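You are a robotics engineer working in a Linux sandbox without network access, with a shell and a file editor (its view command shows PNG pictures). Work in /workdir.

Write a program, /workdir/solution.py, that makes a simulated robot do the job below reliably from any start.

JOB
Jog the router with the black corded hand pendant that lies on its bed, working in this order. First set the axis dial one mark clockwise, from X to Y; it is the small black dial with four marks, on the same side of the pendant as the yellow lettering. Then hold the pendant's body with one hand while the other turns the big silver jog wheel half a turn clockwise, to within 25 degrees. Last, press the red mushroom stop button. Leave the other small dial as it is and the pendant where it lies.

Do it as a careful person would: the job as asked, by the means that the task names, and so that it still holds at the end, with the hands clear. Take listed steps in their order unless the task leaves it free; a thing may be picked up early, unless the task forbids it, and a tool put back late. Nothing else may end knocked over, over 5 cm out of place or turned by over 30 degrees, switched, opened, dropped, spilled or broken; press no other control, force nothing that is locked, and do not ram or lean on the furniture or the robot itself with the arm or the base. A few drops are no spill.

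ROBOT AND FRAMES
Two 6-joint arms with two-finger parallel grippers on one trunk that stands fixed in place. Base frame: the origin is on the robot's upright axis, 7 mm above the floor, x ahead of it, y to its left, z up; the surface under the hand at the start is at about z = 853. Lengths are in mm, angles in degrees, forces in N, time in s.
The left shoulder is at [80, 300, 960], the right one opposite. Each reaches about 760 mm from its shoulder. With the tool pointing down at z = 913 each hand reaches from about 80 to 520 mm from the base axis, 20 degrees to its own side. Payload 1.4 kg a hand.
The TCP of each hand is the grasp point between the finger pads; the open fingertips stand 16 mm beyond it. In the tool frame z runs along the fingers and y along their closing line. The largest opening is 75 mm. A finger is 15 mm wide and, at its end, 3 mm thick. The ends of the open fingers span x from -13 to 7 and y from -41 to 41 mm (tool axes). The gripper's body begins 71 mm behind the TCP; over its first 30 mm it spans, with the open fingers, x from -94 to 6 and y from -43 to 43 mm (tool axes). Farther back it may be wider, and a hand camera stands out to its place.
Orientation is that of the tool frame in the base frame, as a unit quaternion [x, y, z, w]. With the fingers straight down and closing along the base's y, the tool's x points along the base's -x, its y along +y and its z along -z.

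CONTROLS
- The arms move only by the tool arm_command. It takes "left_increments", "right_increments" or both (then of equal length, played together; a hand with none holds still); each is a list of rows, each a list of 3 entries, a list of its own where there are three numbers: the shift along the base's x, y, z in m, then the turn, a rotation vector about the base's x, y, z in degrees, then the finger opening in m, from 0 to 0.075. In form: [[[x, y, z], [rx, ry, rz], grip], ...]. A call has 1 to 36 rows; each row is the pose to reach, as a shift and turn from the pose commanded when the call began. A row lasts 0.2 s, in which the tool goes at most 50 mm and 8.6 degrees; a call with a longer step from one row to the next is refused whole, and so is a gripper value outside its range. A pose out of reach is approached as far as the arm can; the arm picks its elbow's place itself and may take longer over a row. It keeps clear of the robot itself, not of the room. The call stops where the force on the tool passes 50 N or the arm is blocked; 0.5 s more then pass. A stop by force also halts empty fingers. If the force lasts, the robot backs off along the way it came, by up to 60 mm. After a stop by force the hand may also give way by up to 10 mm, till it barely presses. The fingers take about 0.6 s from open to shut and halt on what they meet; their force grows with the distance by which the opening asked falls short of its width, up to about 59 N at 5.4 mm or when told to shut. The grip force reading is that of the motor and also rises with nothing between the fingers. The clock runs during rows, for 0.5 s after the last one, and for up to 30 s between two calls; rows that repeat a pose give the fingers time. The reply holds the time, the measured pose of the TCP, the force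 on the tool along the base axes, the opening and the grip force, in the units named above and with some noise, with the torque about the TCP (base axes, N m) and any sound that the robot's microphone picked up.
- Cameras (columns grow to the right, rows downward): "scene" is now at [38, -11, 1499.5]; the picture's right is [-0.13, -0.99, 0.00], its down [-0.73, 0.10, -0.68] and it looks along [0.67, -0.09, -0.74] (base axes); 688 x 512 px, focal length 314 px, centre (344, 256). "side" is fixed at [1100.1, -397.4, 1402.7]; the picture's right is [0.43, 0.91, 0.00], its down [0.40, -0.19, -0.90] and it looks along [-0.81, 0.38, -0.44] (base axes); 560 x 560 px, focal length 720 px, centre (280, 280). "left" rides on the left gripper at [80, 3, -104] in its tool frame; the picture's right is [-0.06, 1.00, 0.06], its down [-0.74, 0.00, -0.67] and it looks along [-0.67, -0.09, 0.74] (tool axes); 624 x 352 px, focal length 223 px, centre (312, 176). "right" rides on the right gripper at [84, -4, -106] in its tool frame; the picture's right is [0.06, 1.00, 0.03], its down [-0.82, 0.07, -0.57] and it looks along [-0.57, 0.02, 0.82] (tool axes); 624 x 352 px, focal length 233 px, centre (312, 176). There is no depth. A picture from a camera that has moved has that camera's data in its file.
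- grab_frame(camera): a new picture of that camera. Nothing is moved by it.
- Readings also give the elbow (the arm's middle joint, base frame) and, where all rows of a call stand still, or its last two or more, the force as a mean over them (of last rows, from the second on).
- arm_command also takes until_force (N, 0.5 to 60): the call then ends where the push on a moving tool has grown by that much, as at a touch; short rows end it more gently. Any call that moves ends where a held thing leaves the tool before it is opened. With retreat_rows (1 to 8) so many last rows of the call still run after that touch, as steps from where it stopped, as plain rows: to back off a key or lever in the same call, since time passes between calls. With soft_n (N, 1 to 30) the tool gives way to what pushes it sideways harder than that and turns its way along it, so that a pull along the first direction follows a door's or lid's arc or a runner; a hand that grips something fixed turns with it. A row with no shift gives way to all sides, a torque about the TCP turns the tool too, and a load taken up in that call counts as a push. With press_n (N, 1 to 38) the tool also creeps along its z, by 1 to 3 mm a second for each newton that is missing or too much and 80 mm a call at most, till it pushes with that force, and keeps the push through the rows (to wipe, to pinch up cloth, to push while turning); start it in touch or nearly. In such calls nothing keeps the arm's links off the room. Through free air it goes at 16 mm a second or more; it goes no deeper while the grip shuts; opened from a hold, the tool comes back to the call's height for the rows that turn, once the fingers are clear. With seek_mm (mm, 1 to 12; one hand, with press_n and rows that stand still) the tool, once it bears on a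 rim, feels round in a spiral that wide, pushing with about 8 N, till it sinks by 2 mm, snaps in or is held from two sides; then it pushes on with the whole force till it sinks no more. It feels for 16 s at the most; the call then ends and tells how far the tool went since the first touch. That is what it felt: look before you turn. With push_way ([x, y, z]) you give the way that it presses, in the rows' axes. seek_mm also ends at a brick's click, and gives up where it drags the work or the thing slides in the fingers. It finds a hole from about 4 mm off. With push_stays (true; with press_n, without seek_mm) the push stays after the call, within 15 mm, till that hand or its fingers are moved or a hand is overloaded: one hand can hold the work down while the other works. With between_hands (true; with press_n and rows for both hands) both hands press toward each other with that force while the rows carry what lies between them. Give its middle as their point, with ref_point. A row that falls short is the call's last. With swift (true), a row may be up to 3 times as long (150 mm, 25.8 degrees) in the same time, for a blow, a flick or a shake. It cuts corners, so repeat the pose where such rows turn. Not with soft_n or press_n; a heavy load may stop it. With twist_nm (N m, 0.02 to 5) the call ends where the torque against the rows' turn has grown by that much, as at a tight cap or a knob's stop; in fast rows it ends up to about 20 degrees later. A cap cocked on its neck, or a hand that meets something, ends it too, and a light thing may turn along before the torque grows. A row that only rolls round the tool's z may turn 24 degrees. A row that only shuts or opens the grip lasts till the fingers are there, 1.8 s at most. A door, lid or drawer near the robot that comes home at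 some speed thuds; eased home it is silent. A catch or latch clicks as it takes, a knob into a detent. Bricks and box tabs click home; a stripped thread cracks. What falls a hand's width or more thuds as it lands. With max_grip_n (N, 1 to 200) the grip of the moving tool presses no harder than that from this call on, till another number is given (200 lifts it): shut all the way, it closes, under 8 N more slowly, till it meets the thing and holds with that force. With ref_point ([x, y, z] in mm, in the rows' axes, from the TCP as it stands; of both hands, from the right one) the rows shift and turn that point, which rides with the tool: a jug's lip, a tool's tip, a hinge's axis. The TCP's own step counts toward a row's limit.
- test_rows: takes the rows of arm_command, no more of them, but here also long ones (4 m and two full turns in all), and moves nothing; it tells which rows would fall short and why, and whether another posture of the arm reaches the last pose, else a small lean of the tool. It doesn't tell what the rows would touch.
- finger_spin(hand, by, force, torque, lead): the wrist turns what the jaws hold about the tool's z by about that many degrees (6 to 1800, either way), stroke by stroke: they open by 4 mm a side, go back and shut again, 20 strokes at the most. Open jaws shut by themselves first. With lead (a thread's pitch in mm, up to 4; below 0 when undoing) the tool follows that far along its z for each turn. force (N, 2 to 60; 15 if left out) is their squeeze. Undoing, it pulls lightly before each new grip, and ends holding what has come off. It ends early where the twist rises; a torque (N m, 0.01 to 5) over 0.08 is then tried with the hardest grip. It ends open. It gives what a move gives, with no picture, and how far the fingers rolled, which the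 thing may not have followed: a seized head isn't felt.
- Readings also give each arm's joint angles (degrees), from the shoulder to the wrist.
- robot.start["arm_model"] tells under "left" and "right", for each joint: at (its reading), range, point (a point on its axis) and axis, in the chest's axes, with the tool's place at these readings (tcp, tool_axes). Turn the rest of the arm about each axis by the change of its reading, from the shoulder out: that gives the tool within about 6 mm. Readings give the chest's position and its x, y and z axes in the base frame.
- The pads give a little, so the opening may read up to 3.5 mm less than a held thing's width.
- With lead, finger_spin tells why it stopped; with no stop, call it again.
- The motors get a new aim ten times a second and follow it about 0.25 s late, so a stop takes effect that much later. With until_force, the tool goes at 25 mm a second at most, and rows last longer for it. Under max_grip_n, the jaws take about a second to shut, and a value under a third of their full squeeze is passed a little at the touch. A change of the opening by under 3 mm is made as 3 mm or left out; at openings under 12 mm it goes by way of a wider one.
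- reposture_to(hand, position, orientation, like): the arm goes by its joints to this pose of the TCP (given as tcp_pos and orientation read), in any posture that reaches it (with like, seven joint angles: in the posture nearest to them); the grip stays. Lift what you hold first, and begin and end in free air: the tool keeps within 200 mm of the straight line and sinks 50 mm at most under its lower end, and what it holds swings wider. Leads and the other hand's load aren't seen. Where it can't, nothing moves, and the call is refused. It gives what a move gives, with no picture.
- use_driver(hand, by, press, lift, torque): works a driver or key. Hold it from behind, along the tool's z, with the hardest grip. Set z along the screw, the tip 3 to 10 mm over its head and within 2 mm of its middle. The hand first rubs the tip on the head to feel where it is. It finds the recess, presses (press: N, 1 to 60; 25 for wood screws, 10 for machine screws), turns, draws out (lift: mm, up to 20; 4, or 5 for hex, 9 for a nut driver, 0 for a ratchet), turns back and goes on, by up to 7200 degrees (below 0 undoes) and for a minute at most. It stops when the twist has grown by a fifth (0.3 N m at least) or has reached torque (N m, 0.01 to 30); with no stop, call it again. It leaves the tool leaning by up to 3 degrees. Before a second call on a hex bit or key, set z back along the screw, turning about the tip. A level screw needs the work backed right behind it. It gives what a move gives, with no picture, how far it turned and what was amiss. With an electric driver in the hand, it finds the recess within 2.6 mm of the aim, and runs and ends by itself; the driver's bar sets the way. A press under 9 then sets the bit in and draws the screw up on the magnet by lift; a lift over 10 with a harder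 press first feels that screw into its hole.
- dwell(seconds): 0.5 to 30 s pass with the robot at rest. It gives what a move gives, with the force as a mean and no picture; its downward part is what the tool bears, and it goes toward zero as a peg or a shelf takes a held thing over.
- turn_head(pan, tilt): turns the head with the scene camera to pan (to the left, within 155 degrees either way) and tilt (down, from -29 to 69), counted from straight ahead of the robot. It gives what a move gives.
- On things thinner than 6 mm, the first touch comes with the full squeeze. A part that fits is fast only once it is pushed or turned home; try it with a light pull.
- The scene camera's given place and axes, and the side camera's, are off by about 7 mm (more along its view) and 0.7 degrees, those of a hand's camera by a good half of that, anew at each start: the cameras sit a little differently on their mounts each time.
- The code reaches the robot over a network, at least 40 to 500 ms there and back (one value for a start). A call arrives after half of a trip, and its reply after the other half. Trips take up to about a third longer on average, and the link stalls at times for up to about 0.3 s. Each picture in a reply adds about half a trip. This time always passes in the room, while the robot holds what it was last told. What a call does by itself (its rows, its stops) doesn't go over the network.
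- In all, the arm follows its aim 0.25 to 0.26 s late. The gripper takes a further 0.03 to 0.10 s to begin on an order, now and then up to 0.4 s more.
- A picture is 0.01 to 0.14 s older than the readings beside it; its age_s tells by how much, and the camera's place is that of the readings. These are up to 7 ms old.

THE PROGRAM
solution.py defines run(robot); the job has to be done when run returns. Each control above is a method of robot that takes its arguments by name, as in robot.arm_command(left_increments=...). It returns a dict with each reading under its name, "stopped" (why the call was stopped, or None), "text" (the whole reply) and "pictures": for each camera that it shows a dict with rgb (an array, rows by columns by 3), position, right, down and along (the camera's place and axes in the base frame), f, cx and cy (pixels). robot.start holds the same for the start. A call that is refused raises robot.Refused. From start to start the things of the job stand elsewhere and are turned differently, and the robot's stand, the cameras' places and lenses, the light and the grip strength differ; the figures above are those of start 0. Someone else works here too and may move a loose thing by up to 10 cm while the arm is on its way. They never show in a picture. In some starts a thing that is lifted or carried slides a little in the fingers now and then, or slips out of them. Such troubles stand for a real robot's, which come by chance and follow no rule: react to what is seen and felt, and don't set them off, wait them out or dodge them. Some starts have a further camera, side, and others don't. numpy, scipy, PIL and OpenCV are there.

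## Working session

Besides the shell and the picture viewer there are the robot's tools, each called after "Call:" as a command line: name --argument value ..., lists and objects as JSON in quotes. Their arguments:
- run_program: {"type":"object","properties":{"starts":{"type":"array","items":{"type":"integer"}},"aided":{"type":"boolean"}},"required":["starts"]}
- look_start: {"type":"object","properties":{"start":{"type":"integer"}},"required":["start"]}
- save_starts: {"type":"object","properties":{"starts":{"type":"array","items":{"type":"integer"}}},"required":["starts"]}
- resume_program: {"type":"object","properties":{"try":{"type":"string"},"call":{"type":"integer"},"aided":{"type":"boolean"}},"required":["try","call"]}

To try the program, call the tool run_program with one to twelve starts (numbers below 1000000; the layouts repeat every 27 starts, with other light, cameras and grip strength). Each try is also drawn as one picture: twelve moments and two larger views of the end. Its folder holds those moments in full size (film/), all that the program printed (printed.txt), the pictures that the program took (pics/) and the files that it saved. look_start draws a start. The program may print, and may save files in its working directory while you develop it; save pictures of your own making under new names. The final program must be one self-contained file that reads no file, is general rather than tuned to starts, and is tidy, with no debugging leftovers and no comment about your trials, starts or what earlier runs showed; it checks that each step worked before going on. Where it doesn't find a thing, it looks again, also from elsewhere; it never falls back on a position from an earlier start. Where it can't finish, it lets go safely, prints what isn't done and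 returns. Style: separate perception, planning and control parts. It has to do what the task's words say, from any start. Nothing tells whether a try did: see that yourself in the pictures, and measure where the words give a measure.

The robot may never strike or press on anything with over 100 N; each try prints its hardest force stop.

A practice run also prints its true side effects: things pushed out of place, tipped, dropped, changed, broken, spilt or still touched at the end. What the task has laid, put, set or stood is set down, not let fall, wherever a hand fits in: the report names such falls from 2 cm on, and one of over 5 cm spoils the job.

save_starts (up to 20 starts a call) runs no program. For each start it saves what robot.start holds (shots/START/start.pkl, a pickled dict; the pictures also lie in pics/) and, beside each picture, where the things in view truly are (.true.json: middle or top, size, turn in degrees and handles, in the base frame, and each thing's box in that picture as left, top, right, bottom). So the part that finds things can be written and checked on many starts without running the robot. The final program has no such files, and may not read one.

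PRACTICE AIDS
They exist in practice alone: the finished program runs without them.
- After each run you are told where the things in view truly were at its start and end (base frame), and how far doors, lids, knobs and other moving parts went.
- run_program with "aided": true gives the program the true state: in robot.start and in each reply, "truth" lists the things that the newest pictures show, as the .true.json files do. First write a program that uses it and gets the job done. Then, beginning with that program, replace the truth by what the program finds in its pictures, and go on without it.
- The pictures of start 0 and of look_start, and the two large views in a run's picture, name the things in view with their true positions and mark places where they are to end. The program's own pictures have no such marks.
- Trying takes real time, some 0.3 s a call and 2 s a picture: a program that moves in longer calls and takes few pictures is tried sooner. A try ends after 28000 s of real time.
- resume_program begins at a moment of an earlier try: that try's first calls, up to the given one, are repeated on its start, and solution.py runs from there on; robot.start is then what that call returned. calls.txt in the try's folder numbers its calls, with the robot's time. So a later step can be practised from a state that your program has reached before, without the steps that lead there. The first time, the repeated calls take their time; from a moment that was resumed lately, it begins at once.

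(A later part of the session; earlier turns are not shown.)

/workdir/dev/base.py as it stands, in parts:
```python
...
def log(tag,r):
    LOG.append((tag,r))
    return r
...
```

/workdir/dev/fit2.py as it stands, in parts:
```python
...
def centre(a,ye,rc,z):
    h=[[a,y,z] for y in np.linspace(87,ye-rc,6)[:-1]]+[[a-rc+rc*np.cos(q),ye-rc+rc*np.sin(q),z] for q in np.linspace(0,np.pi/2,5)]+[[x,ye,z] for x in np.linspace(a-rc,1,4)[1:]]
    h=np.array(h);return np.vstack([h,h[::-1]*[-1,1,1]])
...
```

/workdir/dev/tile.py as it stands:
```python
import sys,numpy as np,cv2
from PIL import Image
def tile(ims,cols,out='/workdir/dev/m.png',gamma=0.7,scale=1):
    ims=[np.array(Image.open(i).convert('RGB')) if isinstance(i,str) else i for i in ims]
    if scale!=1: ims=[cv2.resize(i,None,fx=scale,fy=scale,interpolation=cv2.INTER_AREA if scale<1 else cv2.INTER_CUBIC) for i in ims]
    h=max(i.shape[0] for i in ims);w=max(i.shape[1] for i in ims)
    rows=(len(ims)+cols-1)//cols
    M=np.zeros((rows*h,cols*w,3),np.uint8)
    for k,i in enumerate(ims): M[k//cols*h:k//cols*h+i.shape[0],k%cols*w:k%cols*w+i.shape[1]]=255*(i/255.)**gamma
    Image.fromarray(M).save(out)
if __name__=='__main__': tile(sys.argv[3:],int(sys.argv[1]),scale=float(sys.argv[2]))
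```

View /workdir/dev/m.png

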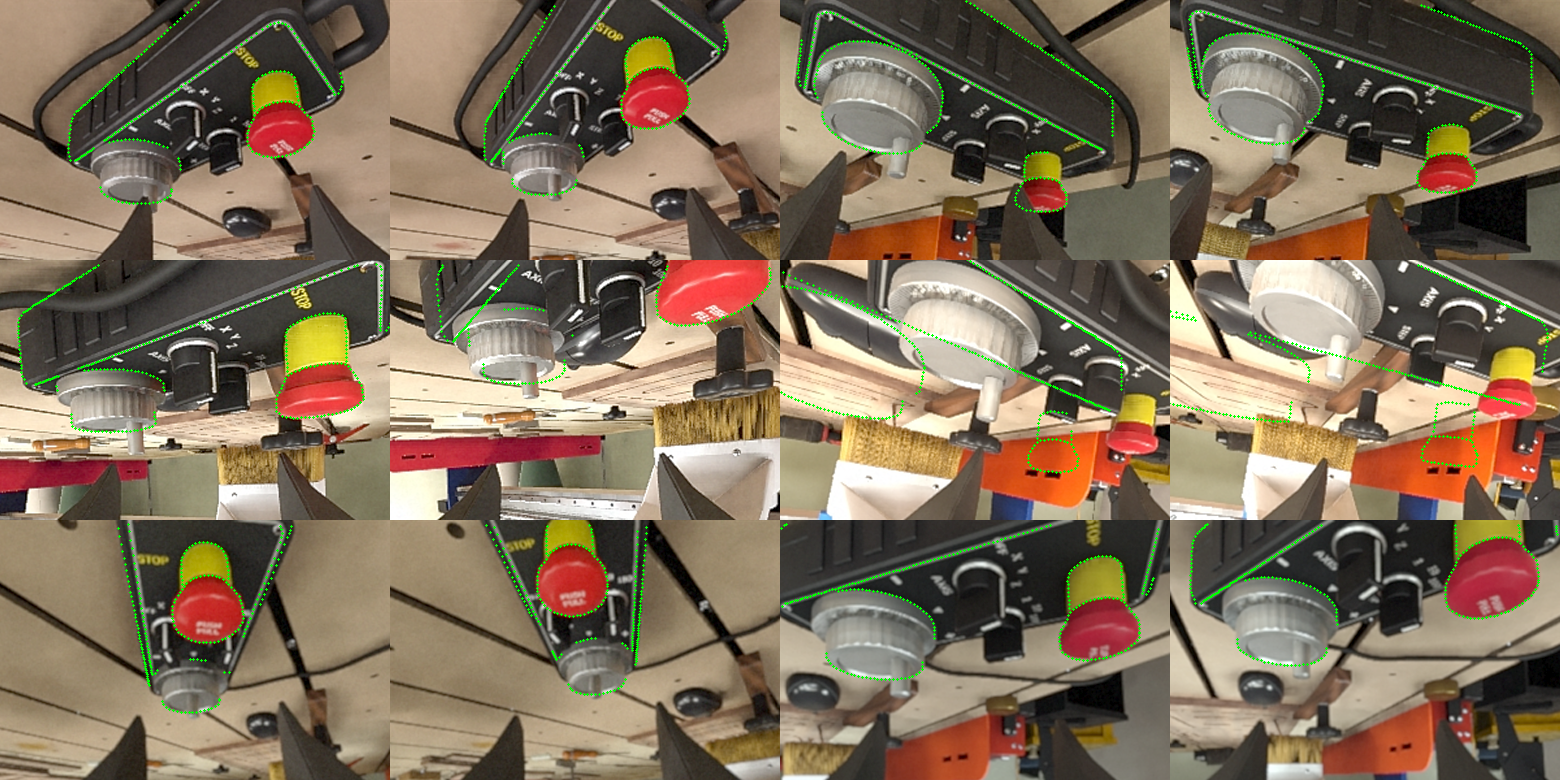

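```bash
mkdir -p /workdir/src && cd /workdir/src && cat > a_geometry.py <<'E'
"""Jog a router with its hand pendant: set the axis dial, turn the wheel, press the stop.

Lengths are in mm and angles in degrees. A pose is a 4 x 4 matrix; most helpers take stacks of
them. The pendant's frame has its origin under the middle of the housing, y toward the stop
button and z up.
"""
from collections import namedtuple
from itertools import product

import cv2
import numpy as np
from scipy.ndimage import map_coordinates
from scipy.spatial.distance import cdist
from scipy.spatial.transform import Rotation

# ======================================================================================
# Geometry
# ======================================================================================

X_AXIS, Y_AXIS, Z_AXIS = np.eye(3)


def make_pose(rotation=np.eye(3), position=(0, 0, 0)):
    rotation, position = np.asarray(rotation, float), np.asarray(position, float)
    pose = np.zeros(np.broadcast_shapes(rotation.shape[:-2], position.shape[:-1]) + (4, 4))
    pose[..., :3, :3], pose[..., :3, 3], pose[..., 3, 3] = rotation, position, 1
    return pose


def shift(offset):
    return make_pose(position=offset)


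def twist(rotation_vector):
    vectors = np.array(rotation_vector, float)
    matrices = Rotation.from_rotvec(vectors.reshape(-1, 3), degrees=True).as_matrix()
    return make_pose(matrices.reshape(vectors.shape + (3,)))


def turn(axis, angle, pivot=(0, 0, 0)):
    return shift(pivot) @ twist(np.multiply.outer(angle, axis)) @ shift(np.negative(pivot))


def inverse(pose):
    return np.linalg.inv(pose)


def apply(pose, points):
    """Points (n x 3), or a single point, carried by a pose or by each pose of a stack."""
    points = np.asarray(points, float)
    if points.ndim == 1:
        return pose[..., :3, :3] @ points + pose[..., :3, 3]
    return points @ np.swapaxes(pose[..., :3, :3], -1, -2) + pose[..., None, :3, 3]


def rotation_between(first, second):
    """The rotation vector, in the parent's axes, that turns the first pose into the second."""
    change = second[..., :3, :3] @ np.swapaxes(first[..., :3, :3], -1, -2)
    return Rotation.from_matrix(change).as_rotvec(degrees=True)


def heading(vector):
    return np.degrees(np.arctan2(vector[..., 1], vector[..., 0]))


def wrap(angle):
    return (angle + 180) % 360 - 180


def norm(vectors):
    return np.linalg.norm(vectors, axis=-1)


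def unit(vectors):
    return vectors / (norm(vectors)[..., None] + 1e-9)


def grid(*values):
    return np.array(list(product(*values)), float)


# The pendant's shape.
AXIS_DIAL = np.array([-16.5, 16.0, 0.0])
STEP_DIAL = np.array([16.5, 16.0, 0.0])
WHEEL = np.array([0.0, -48.0, 0.0])
STOP_BUTTON = np.array([0.0, 60.0, 0.0])
PANEL_Z, BLADE_TOP, WHEEL_TOP, CRANK_TOP, CAP_TOP = 38.3, 61.5, 60.0, 77.5, 70.0
BODY_WIDTH, BODY_LENGTH = 71.0, 171.0
BLADE_WIDTH, BLADE_LENGTH = 7.0, 19.0
RIM_RADIUS, SKIRT_RADIUS, CRANK_ARM, CRANK_RADIUS, CAP_RADIUS = 23.2, 29.5, 14.5, 4.0, 15.0
LOOP_X, LOOP_Y, LOOP_Z, LOOP_BEND, LOOP_RADIUS = 17.0, 106.2, 28.0, 7.4, 4.7

# Settings of the controls, clockwise from the pendant's y.
MARK_X, MARK_Y, HALF_TURN = -15.0, 15.0, 180.0

# A finger's shape in the tool frame, from its tip back: z, least x, thickness.
FINGER_PROFILE = np.array([[15, -5, 1.9], [6, -12.7, 3.9], [-4, -21.3, 5.5], [-14, -30, 7.5],
                           [-24, -39, 11.7], [-36, -54, 16.7], [-48, -88, 21.7]])
FINGER_EDGE_X = 6.5
FULL_OPENING = 75.0


def finger_section(z):
    """The least x and the thickness of a finger at these z."""
    levels, least_x, thickness = FINGER_PROFILE[::-1].T
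    return np.interp(z, levels, least_x), np.interp(z, levels, thickness)


E
cat > c_planning.py <<'E'
# ======================================================================================
# Planning
# ======================================================================================


class Kinematics:
    """Closed-form kinematics of one arm.

    Its joints: heading, upper arm from upright, elbow bend, wrist pitch, wrist yaw, roll.
    """
    LOW = np.array([-100, -30, 16, -65, -80, -112])
    HIGH = np.array([100, 105, 150, 97, 80, 112])

    def __init__(self, start, side):
        model = start["arm_model"][side]
        chest = make_pose(np.transpose(start["chest axes"]), start["chest position"])
        base, shoulder, _, elbow, pitch, yaw, roll = apply(chest, model["point"])
        tool = chest @ make_pose(np.transpose(model["tool_axes"]), model["tcp"])
        wrist = roll + tool[:3, 2] * ((yaw - roll) @ tool[:3, 2])
        self.origin = np.append(base[:2], shoulder[2])
        self.offset = norm(shoulder - self.origin)
        self.links = norm(np.diff([shoulder, elbow, pitch, wrist], axis=0))
        self.wrist = apply(inverse(tool), wrist)

    def joints(self, tool):
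        """Joint angles for tool poses; out of reach, the elbow comes out straight."""
        upper, fore, last = self.links
        wrist = apply(tool, self.wrist) - self.origin
        bearing = heading(wrist)
        axes = turn(Z_AXIS, -bearing) @ tool
        slope = np.arctan2(axes[..., 0, 2], axes[..., 2, 2]) % (2 * np.pi)
        yaw = -np.arcsin(np.clip(axes[..., 1, 2], -1, 1))
        roll = np.arctan2(axes[..., 1, 0], axes[..., 1, 1])
        out = norm(wrist[..., :2]) - self.offset - last * np.sin(slope)
        up = wrist[..., 2] - last * np.cos(slope)
        cosine = (out ** 2 + up ** 2 - upper ** 2 - fore ** 2) / (2 * upper * fore)
        bend = np.arccos(np.clip(cosine, -1, 1))
        lean = np.arctan2(out, up) - np.arctan2(fore * np.sin(bend), upper + fore * np.cos(bend))
        return np.stack([bearing, *np.degrees([lean, bend, slope - lean - bend, yaw, roll])], -1)

    def skeleton(self, joints):
        """The places of the elbow, the wrist's pitch joint and its yaw joint."""
        slopes = np.radians(np.cumsum(joints[..., 1:4], -1))
        out = self.offset + np.cumsum(self.links * np.sin(slopes), -1)
        up = np.cumsum(self.links * np.cos(slopes), -1)
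        bearing = np.radians(joints[..., :1])
        return self.origin + np.stack([out * np.cos(bearing), out * np.sin(bearing), up], -1)

    def tool(self, joints):
        axes = (turn(Z_AXIS, joints[..., 0]) @ turn(Y_AXIS, joints[..., 1:4].sum(-1))
                @ turn(X_AXIS, joints[..., 4]) @ turn(Z_AXIS, joints[..., 5]))
        return shift(self.skeleton(joints)[..., 2, :]) @ axes @ shift(-self.wrist)

    def strain(self, tool):
        """A cost that grows toward a straight elbow or a joint's end, and is infinite there."""
        joints = self.joints(tool)
        room = np.minimum(joints - self.LOW, self.HIGH - joints)
        tight = np.clip(1 - room / [10, 10, 34, 10, 15, 10], 0, None) ** 2
        return np.where(room.min(-1) < 0, np.inf, tight @ [3, 3, 8, 3, 3, 3])


def finger_points(opening):
    """Points on the faces of both fingers, in the tool frame."""
    points = []
    for z in (15.5, 12, 8, 4, 0, -5, -10, -16, -23, -31, -40, -50):
        least_x, thickness = finger_section(z)
        edge_x = FINGER_EDGE_X - 1.5 * (z > 15)
        points.append(grid(np.linspace(least_x, edge_x, 4 if z > 0 else 6),
                           opening / 2 + np.array([0, thickness]), [z]))
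    points = np.vstack(points)
    return np.vstack([points, points * [1, -1, 1]])


def hand_spheres(opening, camera):
    """Spheres (x, y, z, radius) that cover the gripper's body, its wrist and its camera."""
    side = opening / 2 + 14
    bracket = np.linspace([-15, 0, -120], camera + [5, 0, -8], 7)
    return np.vstack([grid(np.linspace(-80, -6, 5), [-side, side], [-58], [15]),
                      grid(np.linspace(-78, -10, 4), [-27, 0, 27], [-80], [18]),
                      grid([-44], [0], [-110, -140, -170], [33]),
                      np.c_[bracket, [6, 6, 6, 6, 6, 6, 17]]])


def column_distance(outside, points, top):
    """Signed distance to an upright column, given the distance to its outline."""
    above = points[..., 2] - top
    return (np.hypot(np.maximum(outside, 0), np.maximum(above, 0))
            + np.minimum(np.maximum(outside, above), 0))


def outside_box(points, centre, half_x, half_y, corner=0.0):
    x = np.abs(points[..., 0] - centre[0]) - half_x + corner
    y = np.abs(points[..., 1] - centre[1]) - half_y + corner
    return np.hypot(np.maximum(x, 0), np.maximum(y, 0)) + np.minimum(np.maximum(x, y), 0) - corner


def pendant_distance(points, ignore=()):
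    """Distance from points in the pendant's frame to the bed and to the pendant's parts.

    Each part counts as solid down to the bed, so whatever is clear can also be lifted clear.
    """
    def radial(centre):
        return np.hypot(points[..., 0] - centre[0], points[..., 1] - centre[1])

    wheel = radial(WHEEL)
    loop = np.abs(outside_box(points, (0, LOOP_Y / 2), LOOP_X, LOOP_Y / 2, LOOP_BEND))
    parts = {
        "body": (outside_box(points, (0, 0), BODY_WIDTH / 2, BODY_LENGTH / 2, 4), PANEL_Z),
        "loop": (loop - LOOP_RADIUS, LOOP_Z + LOOP_RADIUS),
        "gland": (outside_box(points, (0, -100), 7, 20), 24),
        "skirt": (wheel - SKIRT_RADIUS, 45),
        "rim": (wheel - RIM_RADIUS, WHEEL_TOP),
        "crank": (wheel - CRANK_ARM - CRANK_RADIUS, CRANK_TOP),
        "axis dial": (radial(AXIS_DIAL) - 10, BLADE_TOP),
        "step dial": (outside_box(points, STEP_DIAL, 6, 10, 4), BLADE_TOP),
        "stop": (radial(STOP_BUTTON) - CAP_RADIUS, CAP_TOP)}
    distance = points[..., 2]
    for name, (outside, top) in parts.items():
        if name not in ignore:
            distance = np.minimum(distance, column_distance(outside, points, top))
    return distance


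def shortfall(value, least, ample):
    """A cost: 0 where a value is ample, 1 at the least that will do, infinite below that."""
    return np.where(value < least, np.inf, np.clip((ample - value) / (ample - least), 0, 1) ** 2)


def pinch(centre, bearing, tilt, lean, pad):
    """Tool poses that put the tool's point pad at centre.

    The fingers point down, tilted toward the bearing; their closing line leans from the level.
    """
    return (shift(centre) @ turn(Z_AXIS, bearing) @ turn(X_AXIS, lean)
            @ turn(Y_AXIS, 180 - np.asarray(tilt)) @ shift(np.negative(pad)))


# A pose of one hand in the pendant's frame, the opening to come with and the width it meets.
Grasp = namedtuple("Grasp", "cost side pose opening width")
TILTS = np.arange(0, 73, 4.0)


class Planner:
    """Chooses hands and grasps that are within reach and clear of the other controls."""

    def __init__(self, kinematics, cameras):
        self.kinematics, self.cameras = kinematics, cameras

    def rate(self, side, pendant, poses, opening, target=(), gap=None):
        """The cost of hand poses; the fingers need to keep only gap from the target's parts."""
        cost = self.kinematics[side].strain(pendant @ poses) + 1.5 * (1 + poses[:, 2, 2])
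        spheres = hand_spheres(opening, self.cameras[side])
        good = np.isfinite(cost)
        room = pendant_distance(apply(poses[good], spheres[:, :3])) - spheres[:, 3]
        cost[good] += 4 * shortfall(room.min(-1), 3, 20)
        good = np.isfinite(cost)
        fingers = apply(poses[good], finger_points(opening)).astype(np.float32)
        cost[good] += 4 * shortfall(pendant_distance(fingers, target).min(-1), 3, 9)
        if gap is not None:
            cost[good] += 2 * shortfall(pendant_distance(fingers).min(-1), gap, gap + 2)
        return cost

    def ranked(self, pendant, poses, extra, opening, width, target, gap=None, sweep=(np.eye(4),)):
        """Grasps from these poses that stay possible through a sweep of moves, best first."""
        grasps = []
        for side in self.kinematics:
            cost = np.zeros(len(poses))
            for move in sweep:
                good = np.isfinite(cost)
                rating = self.rate(side, pendant, move @ poses[good], opening, target, gap)
                cost[good] = np.maximum(cost[good], rating)
            cost += extra
            grasps += [Grasp(cost[i], side, poses[i], opening, width)
                       for i in np.flatnonzero(np.isfinite(cost))]
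        return sorted(grasps, key=lambda grasp: grasp.cost)

    def dial_grasps(self, pendant, setting):
        """Pinches of the axis dial's blade, by its faces or by its ends, that can turn it to Y."""
        sweep = turn(Z_AXIS, np.linspace(0, 1.1 * (setting - MARK_Y), 3), AXIS_DIAL)
        grasps = []
        for bearings, width, handicap in (((90, -90), BLADE_WIDTH, 0), ((0, 180), BLADE_LENGTH, 1)):
            bearing, skew, tilt, lean = grid(bearings, (-8, 0, 8), TILTS, range(-24, 25, 6)).T
            poses = pinch(AXIS_DIAL + [0, 0, 55.5], bearing + skew - setting, tilt, lean, (0, 0, 9))
            extra = handicap + (lean / 12) ** 2 + (skew / 6) ** 2
            grasps += self.ranked(pendant, poses, extra, width + 16, width, ["axis dial"], None, sweep)
        return sorted(grasps, key=lambda grasp: grasp.cost)

    def hold_grasps(self, pendant):
        """Grips on the housing: across its width, or else by its moulded end loop."""
        y, z, bearing, tilt = grid((52, 60, 68), (27, 30), (90, -90), TILTS).T
        poses = pinch(np.c_[0 * y, y, z], bearing, tilt, 0, (0, 0, 9))
        grasps = self.ranked(pendant, poses, (z - 27) / 6, FULL_OPENING, BODY_WIDTH, ["body"], 0)

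        bearing, skew, tilt, lean = grid((90, -90), range(-25, 26, 5), TILTS, (-6, 0, 6)).T
        poses = pinch((0, 98, LOOP_Z), bearing + skew, tilt, lean, (0, 0, 9))
        extra = 4 + (skew / 15) ** 2 + (lean / 8) ** 2
        grasps += self.ranked(pendant, poses, extra, 62, 2 * (LOOP_X + LOOP_RADIUS), ["loop", "body"], 2.5)

        for x, y, way in ((0, LOOP_Y, 0), (5, LOOP_Y, 0), (-5, LOOP_Y, 0), (LOOP_X, 94, 90), (-LOOP_X, 94, 90)):
            bearing, skew, tilt, lean = grid((way, way + 180), range(-20, 21, 10), TILTS, (-20, -10, 0, 10, 20)).T
            poses = pinch((x, y, LOOP_Z), bearing + skew, tilt, lean, (1.5, 0, 11))
            extra = 5 + (skew / 15) ** 2 + (lean / 20) ** 2
            grasps += self.ranked(pendant, poses, extra, 22, 2 * LOOP_RADIUS + way / 1000, ["loop", "body"], 1.5)
        return sorted(grasps, key=lambda grasp: grasp.cost)

    def outline(self, side, pendant, poses, opening):
        """Centres, for each pose, and radii of spheres around a hand and its forearm."""
        kinematics, tools = self.kinematics[side], pendant @ poses
        fingers = grid([0], [-opening / 2 - 4, opening / 2 + 4], [5, -15, -35], [12])
        webs = grid([-28], [-opening / 2 - 4, opening / 2 + 4], [-32], [18])
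        spheres = np.vstack([hand_spheres(opening, self.cameras[side]), fingers, webs])
        blend = np.array([[0.6, 0.4, 0], [0.3, 0.7, 0], [0, 1, 0], [0, 0, 1]])
        arm = blend @ kinematics.skeleton(kinematics.joints(tools))
        return (np.concatenate([apply(tools, spheres[:, :3]), arm], -2),
                np.r_[spheres[:, 3], 40, 40, 48, 70])

    def wheel_plans(self, pendant, holds):
        """Pairs of a hold and a grip on the wheel's rim, with the stroke that this can swing."""
        step, opening = 5, 2 * RIM_RADIUS + 16
        bearings = np.arange(360, 0, -step)
        tilt, lean, bearing = grid(TILTS, (-6, 0, 6), bearings).T
        poses = pinch(WHEEL + [0, 0, 56], bearing, tilt, lean, (0, 0, 9))
        plans = []
        for side in self.kinematics:
            alone = self.rate(side, pendant, poses, opening, ["rim", "skirt"]) + (lean / 6) ** 2
            good = np.isfinite(alone)
            if not good.any():
                continue
            centres, radii = self.outline(side, pendant, poses[good], opening)
            others = [hold for hold in holds if hold.side != side]
            for hold in distinct(others, 30):
                held, held_radii = self.outline(hold.side, pendant, hold.pose, hold.width)
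                room = (cdist(centres.reshape(-1, 3), held) - held_radii).min(-1)
                cost = alone.copy()
                cost[good] += 4 * shortfall((room.reshape(len(centres), -1) - radii).min(-1), 10, 35)
                cost = worst = cost.reshape(-1, len(bearings))
                for steps in range(1, 13):
                    worst = np.maximum(worst, np.roll(cost, -steps, 1))
                    if steps in (3, 4, 6, 9, 12) and np.isfinite(worst.min()):
                        total = hold.cost + worst.min() + 0.4 * HALF_TURN / (steps * step)
                        grip = Grasp(total, side, poses[worst.argmin()], opening, 2 * RIM_RADIUS)
                        plans.append((hold, grip, steps * step))
        return sorted(plans, key=lambda plan: plan[1].cost)


def distinct(grasps, count):
    """The first of these grasps that differ markedly from each other."""
    kept = []
    for grasp in grasps:
        if all(grasp.width != other.width
               or np.abs(grasp.pose - other.pose)[:3, :3].max() > 0.12 for other in kept):
            kept.append(grasp)
        if len(kept) == count:
            break
    return kept


E
cd ../dev && cat > lib.py <<'E'
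import glob,pickle,json,time,sys
for f in sorted(glob.glob('/workdir/src/[a-z]_*.py')): exec(compile(open(f).read(),f,'exec'))
np.set_printoptions(suppress=True,linewidth=200,precision=1)
def start(s): return pickle.load(open(f'/workdir/shots/{s}/start.pkl','rb'))
def things(s): return json.load(open(f'/workdir/shots/{s}/pics/000_scene.true.json'))['things']
def true_pose(T):
    p=[t for t in T if t['name']=='jog pendant'][0]
    return shift(np.array(p['centre'])-[0,0,19])@turn(Z_AXIS,p['yaw'])@shift([0,-7.4,0])
def desc(g,K,P):
    q=K[g.side].joints(P@g.pose)
    return f"{g.side[0]} w{g.width:.2f} c{g.cost:.1f} tilt{np.degrees(np.arccos(-g.pose[2,2])):.0f} b{wrap(heading(g.pose[:3,1])-90):.0f} lean{np.degrees(np.arcsin(g.pose[2,1])):.0f} bend{q[2]:.0f}"
E
cat > tplan.py <<'E'
from lib import *
st=start(0);K={h:Kinematics(st,h) for h in('left','right')}
k=K['left'];T=make_pose(Rotation.from_quat(st['left_orientation']).as_matrix(),st['left_tcp_pos']);print(k.links,k.wrist,k.offset,k.joints(T),abs(k.tool(k.joints(T))-T).max());q=np.array([20,40,50,30,25,-40.]);print(k.joints(k.tool(q)))
pl=Planner(K,{h:np.array([84,0,-106.]) for h in K})
for s in range(27):
    P=true_pose(things(s));t=time.time()
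    d=pl.dial_grasps(P,-15);h=pl.hold_grasps(P);w=pl.wheel_plans(P,h)
    print(s,'D',desc(d[0],K,P) if d else None,'| H',len(h),(desc(w[0][0],K,P),desc(w[0][1],K,P),w[0][2]) if w else None,round(time.time()-t,1))
E
python3 tplan.py
```

```text
[263.9 252.3  74. ] [ -43.9   -0.  -166.3] 20.00099997500125 [-0.3 26.7 79.4 73.5  0.3  0.2] 1.1102230246251565e-16
[ 20.  40.  50.  30.  25. -40.]
0 D l w7.00 c1.4 tilt44 b105 lean0 bend60 | H 34 ('r w9.40 c6.7 tilt49 b170 lean10 bend47', 'l w46.40 c8.1 tilt28 b140 lean0 bend50', 60) 0.4
1 D r w19.00 c6.2 tilt64 b15 lean6 bend30 | H 153 ('l w71.00 c1.3 tilt52 b-90 lean0 bend42', 'r w46.40 c13.3 tilt64 b10 lean0 bend18', 20) 0.1
2 D l w7.00 c0.4 tilt24 b-75 lean0 bend56 | H 361 ('l w71.00 c0.8 tilt52 b-90 lean0 bend96', 'r w46.40 c2.8 tilt44 b45 lean0 bend44', 60) 0.8
3 D None | H 0 None 0.1
4 D r w19.00 c1.7 tilt56 b15 lean0 bend72 | H 229 ('l w71.00 c0.6 tilt48 b-90 lean0 bend46', 'r w46.40 c2.3 tilt48 b45 lean0 bend53', 60) 0.5
5 D l w19.00 c1.5 tilt48 b15 lean0 bend58 | H 37 ('l w9.40 c6.6 tilt49 b10 lean-10 bend51', 'r w46.40 c8.3 tilt44 b85 lean0 bend52', 60) 0.2
6 D l w7.00 c0.3 tilt28 b105 lean0 bend54 | H 52 ('r w9.40 c6.6 tilt49 b170 lean10 bend53', 'l w46.40 c7.9 tilt16 b150 lean0 bend54', 60) 0.6
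7 D None | H 62 ('r w9.40 c6.3 tilt41 b-180 lean10 bend42', 'l w46.40 c8.1 tilt52 b165 lean0 bend50', 60) 0.2
8 D l w7.00 c1.1 tilt32 b-75 lean0 bend43 | H 602 ('r w43.40 c4.8 tilt52 b-90 lean0 bend70', 'l w46.40 c8.5 tilt44 b-120 lean0 bend58', 30) 0.7
9 D r w19.00 c1.3 tilt36 b15 lean0 bend49 | H 427 ('l w71.00 c0.4 tilt44 b-90 lean0 bend65', 'r w46.40 c4.8 tilt60 b40 lean0 bend42', 30) 0.6
10 D r w7.00 c0.1 tilt16 b105 lean0 bend51 | H 31 ('r w71.00 c3.1 tilt12 b90 lean0 bend29', 'l w46.40 c11.0 tilt64 b60 lean6 bend82', 45) 0.3
11 D r w19.00 c2.5 tilt60 b15 lean6 bend66 | H 40 ('l w9.40 c7.0 tilt51 b0 lean-20 bend48', 'r w46.40 c8.8 tilt56 b50 lean0 bend54', 60) 0.2
12 D r w19.00 c1.5 tilt48 b15 lean0 bend49 | H 436 ('l w71.00 c0.5 tilt48 b-90 lean0 bend53', 'r w46.40 c5.1 tilt60 b10 lean0 bend40', 30) 0.5
13 D r w7.00 c1.1 tilt25 b-75 lean-6 bend41 | H 342 ('r w71.00 c0.4 tilt44 b-90 lean0 bend83', 'l w46.40 c3.4 tilt60 b165 lean0 bend80', 45) 0.6
14 D r w19.00 c1.7 tilt56 b15 lean0 bend52 | H 471 ('l w71.00 c0.8 tilt52 b-90 lean0 bend88', 'r w46.40 c6.1 tilt60 b10 lean0 bend36', 30) 0.4
15 D r w7.00 c3.7 tilt40 b-83 lean0 bend43 | H 445 ('r w71.00 c0.8 tilt52 b-90 lean0 bend85', 'l w46.40 c3.6 tilt56 b-165 lean0 bend71', 45) 0.5
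16 D r w19.00 c1.4 tilt44 b15 lean0 bend71 | H 239 ('l w71.00 c1.0 tilt52 b-90 lean0 bend45', 'r w46.40 c2.4 tilt32 b60 lean0 bend51', 60) 0.8
17 D l w7.00 c2.1 tilt48 b105 lean-6 bend39 | H 0 None 0.1
18 D r w7.00 c0.6 tilt36 b105 lean0 bend53 | H 6 None 0.1
19 D r w7.00 c2.5 tilt41 b-75 lean12 bend53 | H 500 ('l w9.40 c7.1 tilt51 b170 lean20 bend65', 'r w46.40 c11.7 tilt56 b-30 lean0 bend36', 30) 0.3
20 D r w19.00 c1.5 tilt48 b15 lean0 bend51 | H 609 ('l w71.00 c0.8 tilt52 b-90 lean0 bend88', 'r w46.40 c5.1 tilt56 b10 lean0 bend39', 30) 0.6
21 D l w7.00 c0.2 tilt24 b-75 lean0 bend48 | H 638 ('l w71.00 c0.4 tilt44 b-90 lean0 bend100', 'r w46.40 c7.6 tilt56 b5 lean0 bend38', 20) 0.7
22 D r w19.00 c3.9 tilt64 b15 lean6 bend51 | H 35 ('l w9.40 c7.1 tilt51 b0 lean-20 bend46', 'r w46.40 c11.2 tilt64 b25 lean0 bend45', 30) 0.1
23 D l w19.00 c1.5 tilt44 b15 lean0 bend47 | H 91 ('l w9.40 c5.6 tilt37 b0 lean-10 bend49', 'r w46.40 c7.4 tilt56 b70 lean0 bend50', 60) 0.3
24 D r w19.00 c7.6 tilt65 b7 lean-12 bend36 | H 192 None 0.1
25 D r w7.00 c0.8 tilt40 b105 lean0 bend46 | H 4 ('l w9.40 c14.0 tilt58 b20 lean-20 bend31', 'r w46.40 c15.4 tilt32 b120 lean0 bend52', 60) 0.2
26 D l w19.00 c11.8 tilt45 b-157 lean-12 bend39 | H 207 ('r w71.00 c0.8 tilt48 b-90 lean0 bend43', 'l w46.40 c3.0 tilt48 b-160 lean0 bend51', 45) 0.3
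```

```bash
cd /workdir/src && cat > b_perception.py <<'E'
# ======================================================================================
# Perception
# ======================================================================================

# Colour channels, each of which is higher inside the part it is named for than around it.
WHITE, DARK, RED, YELLOW, GREY = range(5)
CHANNEL_MIX = np.float32([[0, 0.5, 0.5], [-1, 0, 0], [0.5, -1, 0.5], [0, 0.7, -0.7], [-1, 0, 1]])


class Picture:
    """A camera picture with its lens and its reported pose."""

    def __init__(self, data):
        axes = np.transpose([data["right"], data["down"], data["along"]])
        self.pose = make_pose(Rotation.from_matrix(axes).as_matrix(), data["position"])
        self.focal = data["f"]
        self.centre = np.array([data["cx"], data["cy"]]) - 0.5
        self.rgb = np.asarray(data["rgb"], np.float32)
        self.size = np.array(self.rgb.shape[1::-1])
        self.layers = {}

    def channels(self, blur=0.6):
        if blur not in self.layers:
            mixed = cv2.GaussianBlur(self.rgb, (0, 0), blur) @ CHANNEL_MIX.T
            self.layers[blur] = np.ascontiguousarray(mixed.transpose(2, 0, 1))
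        return self.layers[blur]

    def project(self, points):
        return points[..., :2] / np.maximum(points[..., 2:], 5) * self.focal + self.centre

    def ray(self, pixel):
        return self.pose[:3, :3] @ np.append((pixel - self.centre) / self.focal, 1)

    def shows(self, pixels, border=3):
        return ((pixels > border) & (pixels < self.size - 1 - border)).all(-1)

    def sample(self, channel, pixels):
        where = np.broadcast_arrays(channel, pixels[..., 1], pixels[..., 0])
        return map_coordinates(self.channels(), where, order=1, mode="nearest")

    def glance(self, channel, pixels, blur):
        """A quick sample at the nearest pixels of a blurred copy."""
        index = np.clip(pixels + 0.5, 0, self.size - 1).astype(int)
        return self.channels(blur)[channel, index[..., 1], index[..., 0]]


def rings(centre, *sections, count=36):
    """Points on level circles, each given as (radius, z)."""
    angles = np.linspace(0, 2 * np.pi, count, endpoint=False)
    circle = np.c_[np.cos(angles), np.sin(angles), 0 * angles]
    return np.vstack([centre + radius * circle + [0, 0, z] for radius, z in sections])


def rounded_rectangle(half_x, half_y, radius, z):
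    angles = np.radians(grid((0, 90, 180, 270), np.linspace(1, 89, 5)).sum(1))
    circle = np.c_[np.cos(angles), np.sin(angles), 0 * angles]
    return np.sign(circle) * [half_x - radius, half_y - radius, 0] + radius * circle + [0, 0, z]


def covers(outline, pixels, margin):
    """Which pixels lie within a margin of a convex outline."""
    normals = unit((np.roll(outline, -1, 0) - outline)[:, ::-1] * [1, -1])
    return (pixels @ normals.T - (outline * normals).sum(1)).max(1) < margin


def hull_indices(pixels):
    return cv2.convexHull(pixels.astype(np.float32), returnPoints=False)[:, 0]


def hidden(picture, pixels, solids, margin=2):
    """Which pixels are out of the picture or behind convex solids given in the camera's frame."""
    behind = ~picture.shows(pixels)
    for solid in solids:
        corners = picture.project(solid)
        behind |= covers(corners[hull_indices(corners)], pixels, margin)
    return behind


SOLIDS = {
    "panel": rounded_rectangle(31.0, 81.2, 6.7, PANEL_Z),
    "body": np.vstack([rounded_rectangle(35.8 - inset, 85.7 - inset, 12 - inset, z) for inset, z in
                       ((5, 0), (1.5, 1.5), (0, 5), (0, 33), (1.5, 36.5), (5, 38))]),
    "cap": rings(STOP_BUTTON, (11.2, 55.7), (15, 63.2), (15, 67.8), (13.1, 69.4)),
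    "collar": rings(STOP_BUTTON, (10.4, PANEL_Z), (10.4, 56)),
    "skirt": rings(WHEEL, (SKIRT_RADIUS, PANEL_Z), (SKIRT_RADIUS, 45)),
    "rim": rings(WHEEL, (RIM_RADIUS, 45), (RIM_RADIUS, WHEEL_TOP)),
    "axis dial": rings(AXIS_DIAL, (10.5, PANEL_Z), (9.5, BLADE_TOP), count=12),
    "step dial": np.vstack([rings(STEP_DIAL, (10.5, PANEL_Z), count=12),
                            STEP_DIAL + grid((-3.5, 3.5), (-9.5, 9.5), [BLADE_TOP])]),
    "loop": grid((-22, 22), (86, 111), (23, 33)),
    "gland": grid((-7, 7), (-85, -102), (10, 23))}
CONTROLS = ("cap", "collar", "skirt", "rim", "axis dial", "step dial")
OUTLINE_CHANNELS = {"panel": WHITE, "body": DARK, "cap": RED, "collar": YELLOW, "skirt": WHITE, "rim": GREY}

# Model points on edges, their outward normals in the picture, the channel in which each shows,
# and whether it lies on a thin bright line instead of a step.
Edges = namedtuple("Edges", "points normals channels lines")


def join_edges(pieces):
    return Edges(*(np.concatenate(field) for field in zip(*pieces)))


def make_edges(points, normals, keep, channel, line=False):
    return Edges(points[keep], normals[keep], np.full(keep.sum(), channel), np.full(keep.sum(), line))


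def loop_edges(picture, pose, solids):
    half = np.vstack([grid([LOOP_X], np.arange(88, 99, 2.5), [LOOP_Z]),
                      rounded_rectangle(LOOP_X, LOOP_Y, LOOP_BEND, LOOP_Z)[:5],
                      grid([7, 4, 1.5], [LOOP_Y], [LOOP_Z])])
    spine = np.vstack([half, half[::-1] * [-1, 1, 1]])
    outward = unit(np.cross(np.gradient(spine, axis=0), spine - inverse(pose)[:3, 3]))
    spine, outward = np.vstack([spine, spine]), np.vstack([outward, -outward])
    points = spine + LOOP_RADIUS * outward
    pixels, middles = picture.project(apply(pose, points)), picture.project(apply(pose, spine))
    free = (cdist(pixels, middles) > 0.9 * norm(pixels - middles)).all(1)
    return make_edges(points, unit(pixels - middles), free & ~hidden(picture, pixels, solids), DARK)


def pendant_edges(picture, pose, obstacles=()):
    """The edges that the pendant shows at this pose in the camera's frame."""
    solids = {name: apply(pose, points) for name, points in SOLIDS.items()}
    pieces = [loop_edges(picture, pose, [solids[name] for name in ("body", *CONTROLS)] + list(obstacles))]
    for name, channel in OUTLINE_CHANNELS.items():
        order = hull_indices(picture.project(solids[name]))
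        order = np.append(order, order[0])
        sides = np.diff(picture.project(solids[name][order]), axis=0)
        run = np.append(0, np.cumsum(norm(sides)))
        place = np.interp(np.arange(0, run[-1] - 0.1, max(3, run[-1] / 200)), run, range(len(run)))
        points = np.transpose([np.interp(place, range(len(run)), axis) for axis in SOLIDS[name][order].T])
        pixels = picture.project(apply(pose, points))
        others = {"cap": (), "body": (*CONTROLS, "panel", "loop", "gland")}.get(name, CONTROLS)
        keep = ~hidden(picture, pixels, [solids[other] for other in others if other != name] + list(obstacles))
        if name == "skirt":
            keep &= hidden(picture, pixels, [solids["panel"]], -2)
        if name == "rim":
            keep &= ~hidden(picture, pixels, [solids["body"]])
        if name == "panel":
            keep &= hidden(picture, pixels, [solids["body"]], -2) & (inverse(pose)[2, 3] > PANEL_Z + 10)
        normals = unit(sides[place.astype(int), ::-1] * [1, -1])
        pieces.append(make_edges(points, normals, keep, channel, name == "panel"))
    return join_edges(pieces)


def finger_edges(picture, pose, opening):
    """The outlines of a hand's own fingers, with the tool at this pose in the camera's frame."""
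    z = np.linspace(15, -47, 26)
    strokes = (np.linspace([-36.7, 1.05, -22], [-4.95, -0.2, 15], 16),
               np.linspace([FINGER_EDGE_X, 0.6, 13.45], [FINGER_EDGE_X, 1.8, 13.45], 3),
               np.c_[FINGER_EDGE_X + 0 * z, finger_section(z)[1], z])
    pieces = []
    for sign, stroke in product((1, -1), strokes):
        points = (stroke + [0, opening / 2, 0]) * [1, sign, 1]
        pixels = picture.project(apply(pose, points))
        normals = unit(np.gradient(pixels, axis=0)[:, ::-1] * [sign, -sign])
        pieces.append(make_edges(points, normals, picture.shows(pixels), DARK))
    return join_edges(pieces)


def hand_solids(pose, opening):
    """Convex solids that make up the fingers and the body of a gripper at this pose."""
    solids = [grid((-94, 6), (-43, 43), (-62, -100))]
    for sign, rows in product((1, -1), (FINGER_PROFILE[:4], FINGER_PROFILE[3:])):
        solids.append(np.vstack([grid((x, FINGER_EDGE_X), (opening / 2, opening / 2 + thickness), [z])
                                 for z, x, thickness in rows]) * [1, sign, 1])
    return [apply(pose, solid) for solid in solids]


def edge_contrast(picture, poses, edges, reach):
    """For each pose, how much the picture changes the right way across the edges, from 0 to 1."""
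    pixels = picture.project(apply(poses, edges.points))
    across = reach * edges.normals
    inner, middle, outer = (picture.glance(edges.channels, pixels + side * across, reach / 2.5)
                            for side in (-1, 0, 1))
    contrast = np.where(edges.lines, 2 * (middle - np.maximum(inner, outer)), inner - outer)
    return np.clip(contrast / 50, -0.1, 1) @ edge_weights(edges)


def edge_weights(edges):
    """Weights that keep the many points of a large part from outvoting a small part."""
    kinds = 2 * edges.channels + edges.lines
    weights = np.bincount(kinds)[kinds] ** -0.5
    return weights / weights.sum()


def match_edges(picture, pose, edges, reach):
    """For each model point, the best edge along its normal, and whether that is a clear one."""
    pixels = picture.project(apply(pose, edges.points))
    steps = np.arange(-reach - 2, reach + 2.1, 0.5)
    values = picture.sample(edges.channels[:, None], pixels[:, None] + steps[:, None] * edges.normals[:, None])
    drop = values[:, 1:-5] - values[:, 5:-1]
    middle, before, after, steps = values[:, 3:-3], values[:, :-6], values[:, 6:], steps[3:-3]
    response = np.where(edges.lines[:, None], middle - (before + after) / 2, drop)
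    strength = np.where(edges.lines[:, None], middle - np.maximum(before, after), drop)
    best = 1 + (response * (strength > 3) * np.exp(-0.5 * (steps / reach) ** 2))[:, 1:-1].argmax(1)
    rows = np.arange(len(pixels))
    low, peak, high = (response[rows, best + i] for i in (-1, 0, 1))
    fine = np.clip(0.5 * (low - high) / np.minimum(low - 2 * peak + high, -1e-3), -1, 1)
    return pixels + (steps[best] + fine / 2)[:, None] * edges.normals, strength[rows, best] > 7


# A fitted pose, the share and number of edge points that agree with it, and the mm of doubt left.
Fit = namedtuple("Fit", "pose support count doubt")


def refine_pose(picture, pose, edges_at, guess, spread, pivot):
    """Pulls a pose onto the nearest edges, held loosely to the guess."""
    stiffness = np.diag(np.asarray(spread, float) ** -2)
    for reach in (5, 4, 3, 2, 2):
        edges = edges_at(pose)
        if len(edges.points) < 20:
            return Fit(pose, 0, 0, np.inf)
        targets, clear = match_edges(picture, pose, edges, reach)
        for _ in range(4):
            points, centre = apply(pose, edges.points), apply(pose, pivot)
            misses = ((picture.project(points) - targets) * edges.normals).sum(1)
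            slopes = np.c_[edges.normals, -(edges.normals * points[:, :2]).sum(1) / points[:, 2]]
            slopes *= picture.focal / points[:, 2:]
            jacobian = np.c_[np.radians(np.cross(points - centre, slopes)), slopes]
            weighted = jacobian.T * clear / (1 + (4 * misses / reach) ** 2)
            drift = np.append(rotation_between(guess, pose), centre - apply(guess, pivot))
            covariance = np.linalg.inv(weighted @ jacobian + stiffness)
            step = -covariance @ (weighted @ misses + stiffness @ drift)
            pose = shift(centre + step[3:]) @ twist(step[:3]) @ shift(-centre) @ pose
    agree = clear & (np.abs(misses) < 1)
    return Fit(pose, agree @ edge_weights(edges), agree.sum(), np.sqrt(np.trace(covariance[3:, 3:])))


def fit_pose(picture, guess, edges_at, spread, pivot, reaches):
    """The pose near a guess at which a model's edges fit the picture best.

    spread holds the likely errors of the guess: three of turn about the pivot, three of shift.
    """
    random = np.random.default_rng(0)
    poses = guess[None]
    for reach in reaches:
        edges = edges_at(poses[0])
        if len(edges.points) < 20:
            break
        edges = Edges(*(field[::1 + len(field) // 160] for field in edges))
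        noise = random.normal(size=(1500, 6)) * spread * (reach / reaches[0]) ** 1.2
        parents = poses[np.arange(len(noise)) % len(poses)]
        centres = apply(parents, pivot)
        poses = np.vstack([poses, shift(centres + noise[:, 3:]) @ twist(noise[:, :3]) @ shift(-centres) @ parents])
        poses = poses[np.argsort(-edge_contrast(picture, poses, edges, reach))[:20]]
    fits = [refine_pose(picture, pose, edges_at, guess, spread, pivot) for pose in (guess, *poses[::4])]
    return max(fits, key=lambda fit: fit.support * fit.count ** 0.25)


def find_fingers(picture, guess, opening):
    """Where the tool truly is in its own camera's frame."""
    return fit_pose(picture, guess, lambda pose: finger_edges(picture, pose, opening),
                    (0.5, 0.5, 0.5, 4, 4, 6), inverse(guess)[:3, 3], (5, 3, 2, 1.5))


def track_pendant(picture, guess, obstacles, focus, rough):
    """The pendant's pose in a hand camera's frame, from a close or only a rough guess."""
    spread, reaches = ((3, 3, 3, 13, 13, 13), (12, 9, 6, 4, 2.5, 1.5)) if rough else \
        ((1, 1, 1, 3, 3, 3), (4, 2.5, 1.5))
    return fit_pose(picture, guess, lambda pose: pendant_edges(picture, pose, obstacles), spread, focus, reaches)


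def find_pendant(picture, bed_z):
    """The pose in the base frame of a pendant that lies anywhere in the picture, or None."""
    channels = picture.channels()
    count, _, stats, middles = cv2.connectedComponentsWithStats((channels[RED] > 30).astype(np.uint8))
    patches = ((DARK, -60, grid((-27, 27), np.arange(-10, 80, 8), [PANEL_Z])),
               (WHITE, 90, rings(WHEEL, (8, WHEEL_TOP), (17, WHEEL_TOP), count=8)),
               (GREY, -25, rings(WHEEL, (8, WHEEL_TOP), (17, WHEEL_TOP), count=8)))
    eye, fits = picture.pose[:3, 3], []
    for (left, top, width, height, area), middle in zip(stats[1:count], middles[1:count]):
        ray = picture.ray(middle)
        depth = (bed_z + 64 - eye[2]) / min(ray[2], -1e-3)
        size = 2 * CAP_RADIUS * picture.focal / depth
        around = channels[YELLOW, max(top - height, 0):top + 2 * height, max(left - width, 0):left + 2 * width]
        if size < 6 or not 0.2 < area / size ** 2 < 2.5 or around.max() < 30:
            continue
        poses = (inverse(picture.pose) @ shift(eye + depth * ray) @ turn(Z_AXIS, np.arange(0, 360, 3))
                 @ shift(-STOP_BUTTON - [0, 0, 64]))
        likeness = sum(np.tanh((picture.sample(channel, picture.project(apply(poses, points))) - level) / 25).mean(1)
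                       for channel, level, points in patches)
        fits.append(fit_pose(picture, poses[likeness.argmax()], lambda pose: pendant_edges(picture, pose),
                             (2, 2, 2, 3, 3, 10), STOP_BUTTON + [0, 0, 64], (2.5, 1.5)))
    fits = [fit for fit in fits if fit.support > 0.5]
    return lying_flat(picture.pose @ max(fits, key=lambda fit: fit.support).pose) if fits else None


def lying_flat(pose, focus=(0, 0, 50)):
    """The level pose that has the same heading and keeps the focus in its place."""
    return shift(apply(pose, focus)) @ turn(Z_AXIS, heading(pose[:3, 1]) - 90) @ shift(np.negative(focus))


E
cd ../dev && cat >> lib.py <<'E'
from tile import tile
def draw(pic,pose,obst=(),s=1.3,size=(300,200),extra=None,focus=(0,0,38.),label=''):
    c=pic.project(apply(pose,focus));o=np.clip(c-np.array(size)/2,0,pic.size-size)
    im=cv2.warpAffine(pic.rgb.astype(np.uint8),np.array([[s,0,-s*o[0]],[0,s,-s*o[1]]],float),(int(size[0]*s),int(size[1]*s)),flags=cv2.INTER_CUBIC)
    for q in pic.project(apply(pose,pendant_edges(pic,pose,obst).points)): cv2.circle(im,tuple(np.round((q-o)*s).astype(int).tolist()),0 if s<1.2 else 1,(0,255,0),-1)
    if extra is not None:
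        for q in pic.project(apply(pose,extra)): cv2.circle(im,tuple(np.round((q-o)*s).astype(int).tolist()),1,(0,255,255),-1)
    cv2.putText(im,label,(3,im.shape[0]-5),0,.5,(0,255,255),1)
    return im
def toolpose(r,h): return make_pose(Rotation.from_quat(r[h+'_orientation']).as_matrix(),r[h+'_tcp_pos'])
E
cat > tper.py <<'E'
from lib import *
E=[];F=[];t=time.time()
for s in range(40):
    st=start(s);P=true_pose(things(s));p=find_pendant(Picture(st['pictures']['scene']),857)
    if p is None: print(s,'none');continue
    E.append(np.r_[p[:3,3]-P[:3,3],rotation_between(P,p)[2]])
    for h in('left','right'):
        pic=Picture(st['pictures'][h]);g=inverse(pic.pose)@toolpose(st,h);f=find_fingers(pic,g,75);F.append([f.support,f.doubt,*(f.pose-g)[:3,3]])
E=np.array(E);F=np.array(F);np.set_printoptions(precision=2);print(E.mean(0),E.std(0),abs(E).max(0),np.sort(F[:,0])[:8],F.mean(0),F.std(0),(time.time()-t)/40)
np.set_printoptions(precision=1)
for run in ('005_start4','005_start11','005_start14'):
    L=pickle.load(open(f'/workdir/runs/{run}/log.pkl','rb'));st=L[0][1];P=true_pose(st['truth']);p=find_pendant(Picture(st['pictures']['scene']),857);C={};R={'left':[],'right':[]}
    for h in R:
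        pic=Picture(st['pictures'][h]);C[h]=find_fingers(pic,inverse(pic.pose)@toolpose(st,h),75).pose
    for tag,r in L[1:]:
        if tag=='go': last=r;continue
        h,d=list(r['pictures'].items())[0];pic=Picture(d);T=toolpose(last,h);t=time.time()
        f=track_pendant(pic,C[h]@inverse(T)@p,hand_solids(C[h],75),(0,0,55),True)
        true=P@inverse(f.pose)@C[h];R[h].append(np.r_[true[:3,3]-T[:3,3],rotation_between(T,true),f.support*100,f.count,f.doubt,time.time()-t])
    for h in R:
        a=np.array(R[h]);m=np.median(a,0);print(run,h,m)
        for i,x in enumerate(a):
            if abs(x-m)[:3].max()>2.5 or abs(x-m)[3:6].max()>1.2: print('   ',i,x)
E
python3 tper.py
```

```text
[-0.94 -1.56  1.14 -1.08] [10.05  7.08  5.34  2.81] [21.63 16.17 12.32  9.36] [0.5  0.62 0.66 0.66 0.67 0.68 0.69 0.7 ] [ 0.82  1.33 -1.6  -0.51  0.21] [0.1  0.11 2.51 3.   4.94] 0.3303964912891388
005_start4 left [ -0.7  -2.8   2.1   1.1  -1.3  -1.   86.6 256.5   0.3   0.3]
    0 [  2.   -3.1   3.3   1.1  -1.8  -1.1  83.6 174.    0.5   0.2]
    15 [ -3.9  -2.8   4.2   0.9  -0.9  -0.7  79.5 103.    1.2   0.2]
005_start4 right [  0.6  -5.1  -7.8  -2.3   2.2   0.6  78.7 250.5   0.3   0.3]
    0 [ -0.7  -7.6  -9.1  -2.    2.7   0.8  75.4 181.    0.4   0.2]
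    15 [ 35.7 -18.2 -11.5  -0.4   1.8  12.4  60.5  78.    1.4   0.3]
005_start11 left [ -3.1  -3.5   2.1   0.2  -0.7   0.4  78.9 164.5   0.3   0.2]
    0 [-2.2 -6.   2.1  0.9 -0.2  4.3 74.5 27.   3.8  0.2]
005_start11 right [ -1.3   0.2   3.1  -3.6  -1.7   3.3  80.7 165.5   0.5   0.2]
    10 [ -1.5   1.    3.   -3.1  -3.4   3.2  79.  132.    0.6   0.2]
    15 [ -1.3   0.8   8.4  -3.3   0.8   2.9  73.2 113.    1.1   0.2]
005_start14 left [ -2.9  -7.    4.   -0.5  -2.6   3.7  74.9 177.    0.5   0.2]
    0 [  5.5  -3.6   0.1  -0.6  -2.6   4.1  79.2 165.    0.7   0.2]
    15 [ -3.9  -3.    7.   -0.5  -2.1   4.   91.9 116.    1.1   0.2]
005_start14 right [ -1.6  -0.5   0.4  -0.4  -0.3   1.8  82.9 237.5   0.2   0.3]
    0 [ 2.7  2.8  5.9 -0.6 -0.4  1.5 71.1 43.   1.7  0.2]
    15 [ -1.4  -0.6   4.7  -1.4   0.4   2.3  73.4 141.    0.7   0.2]
```

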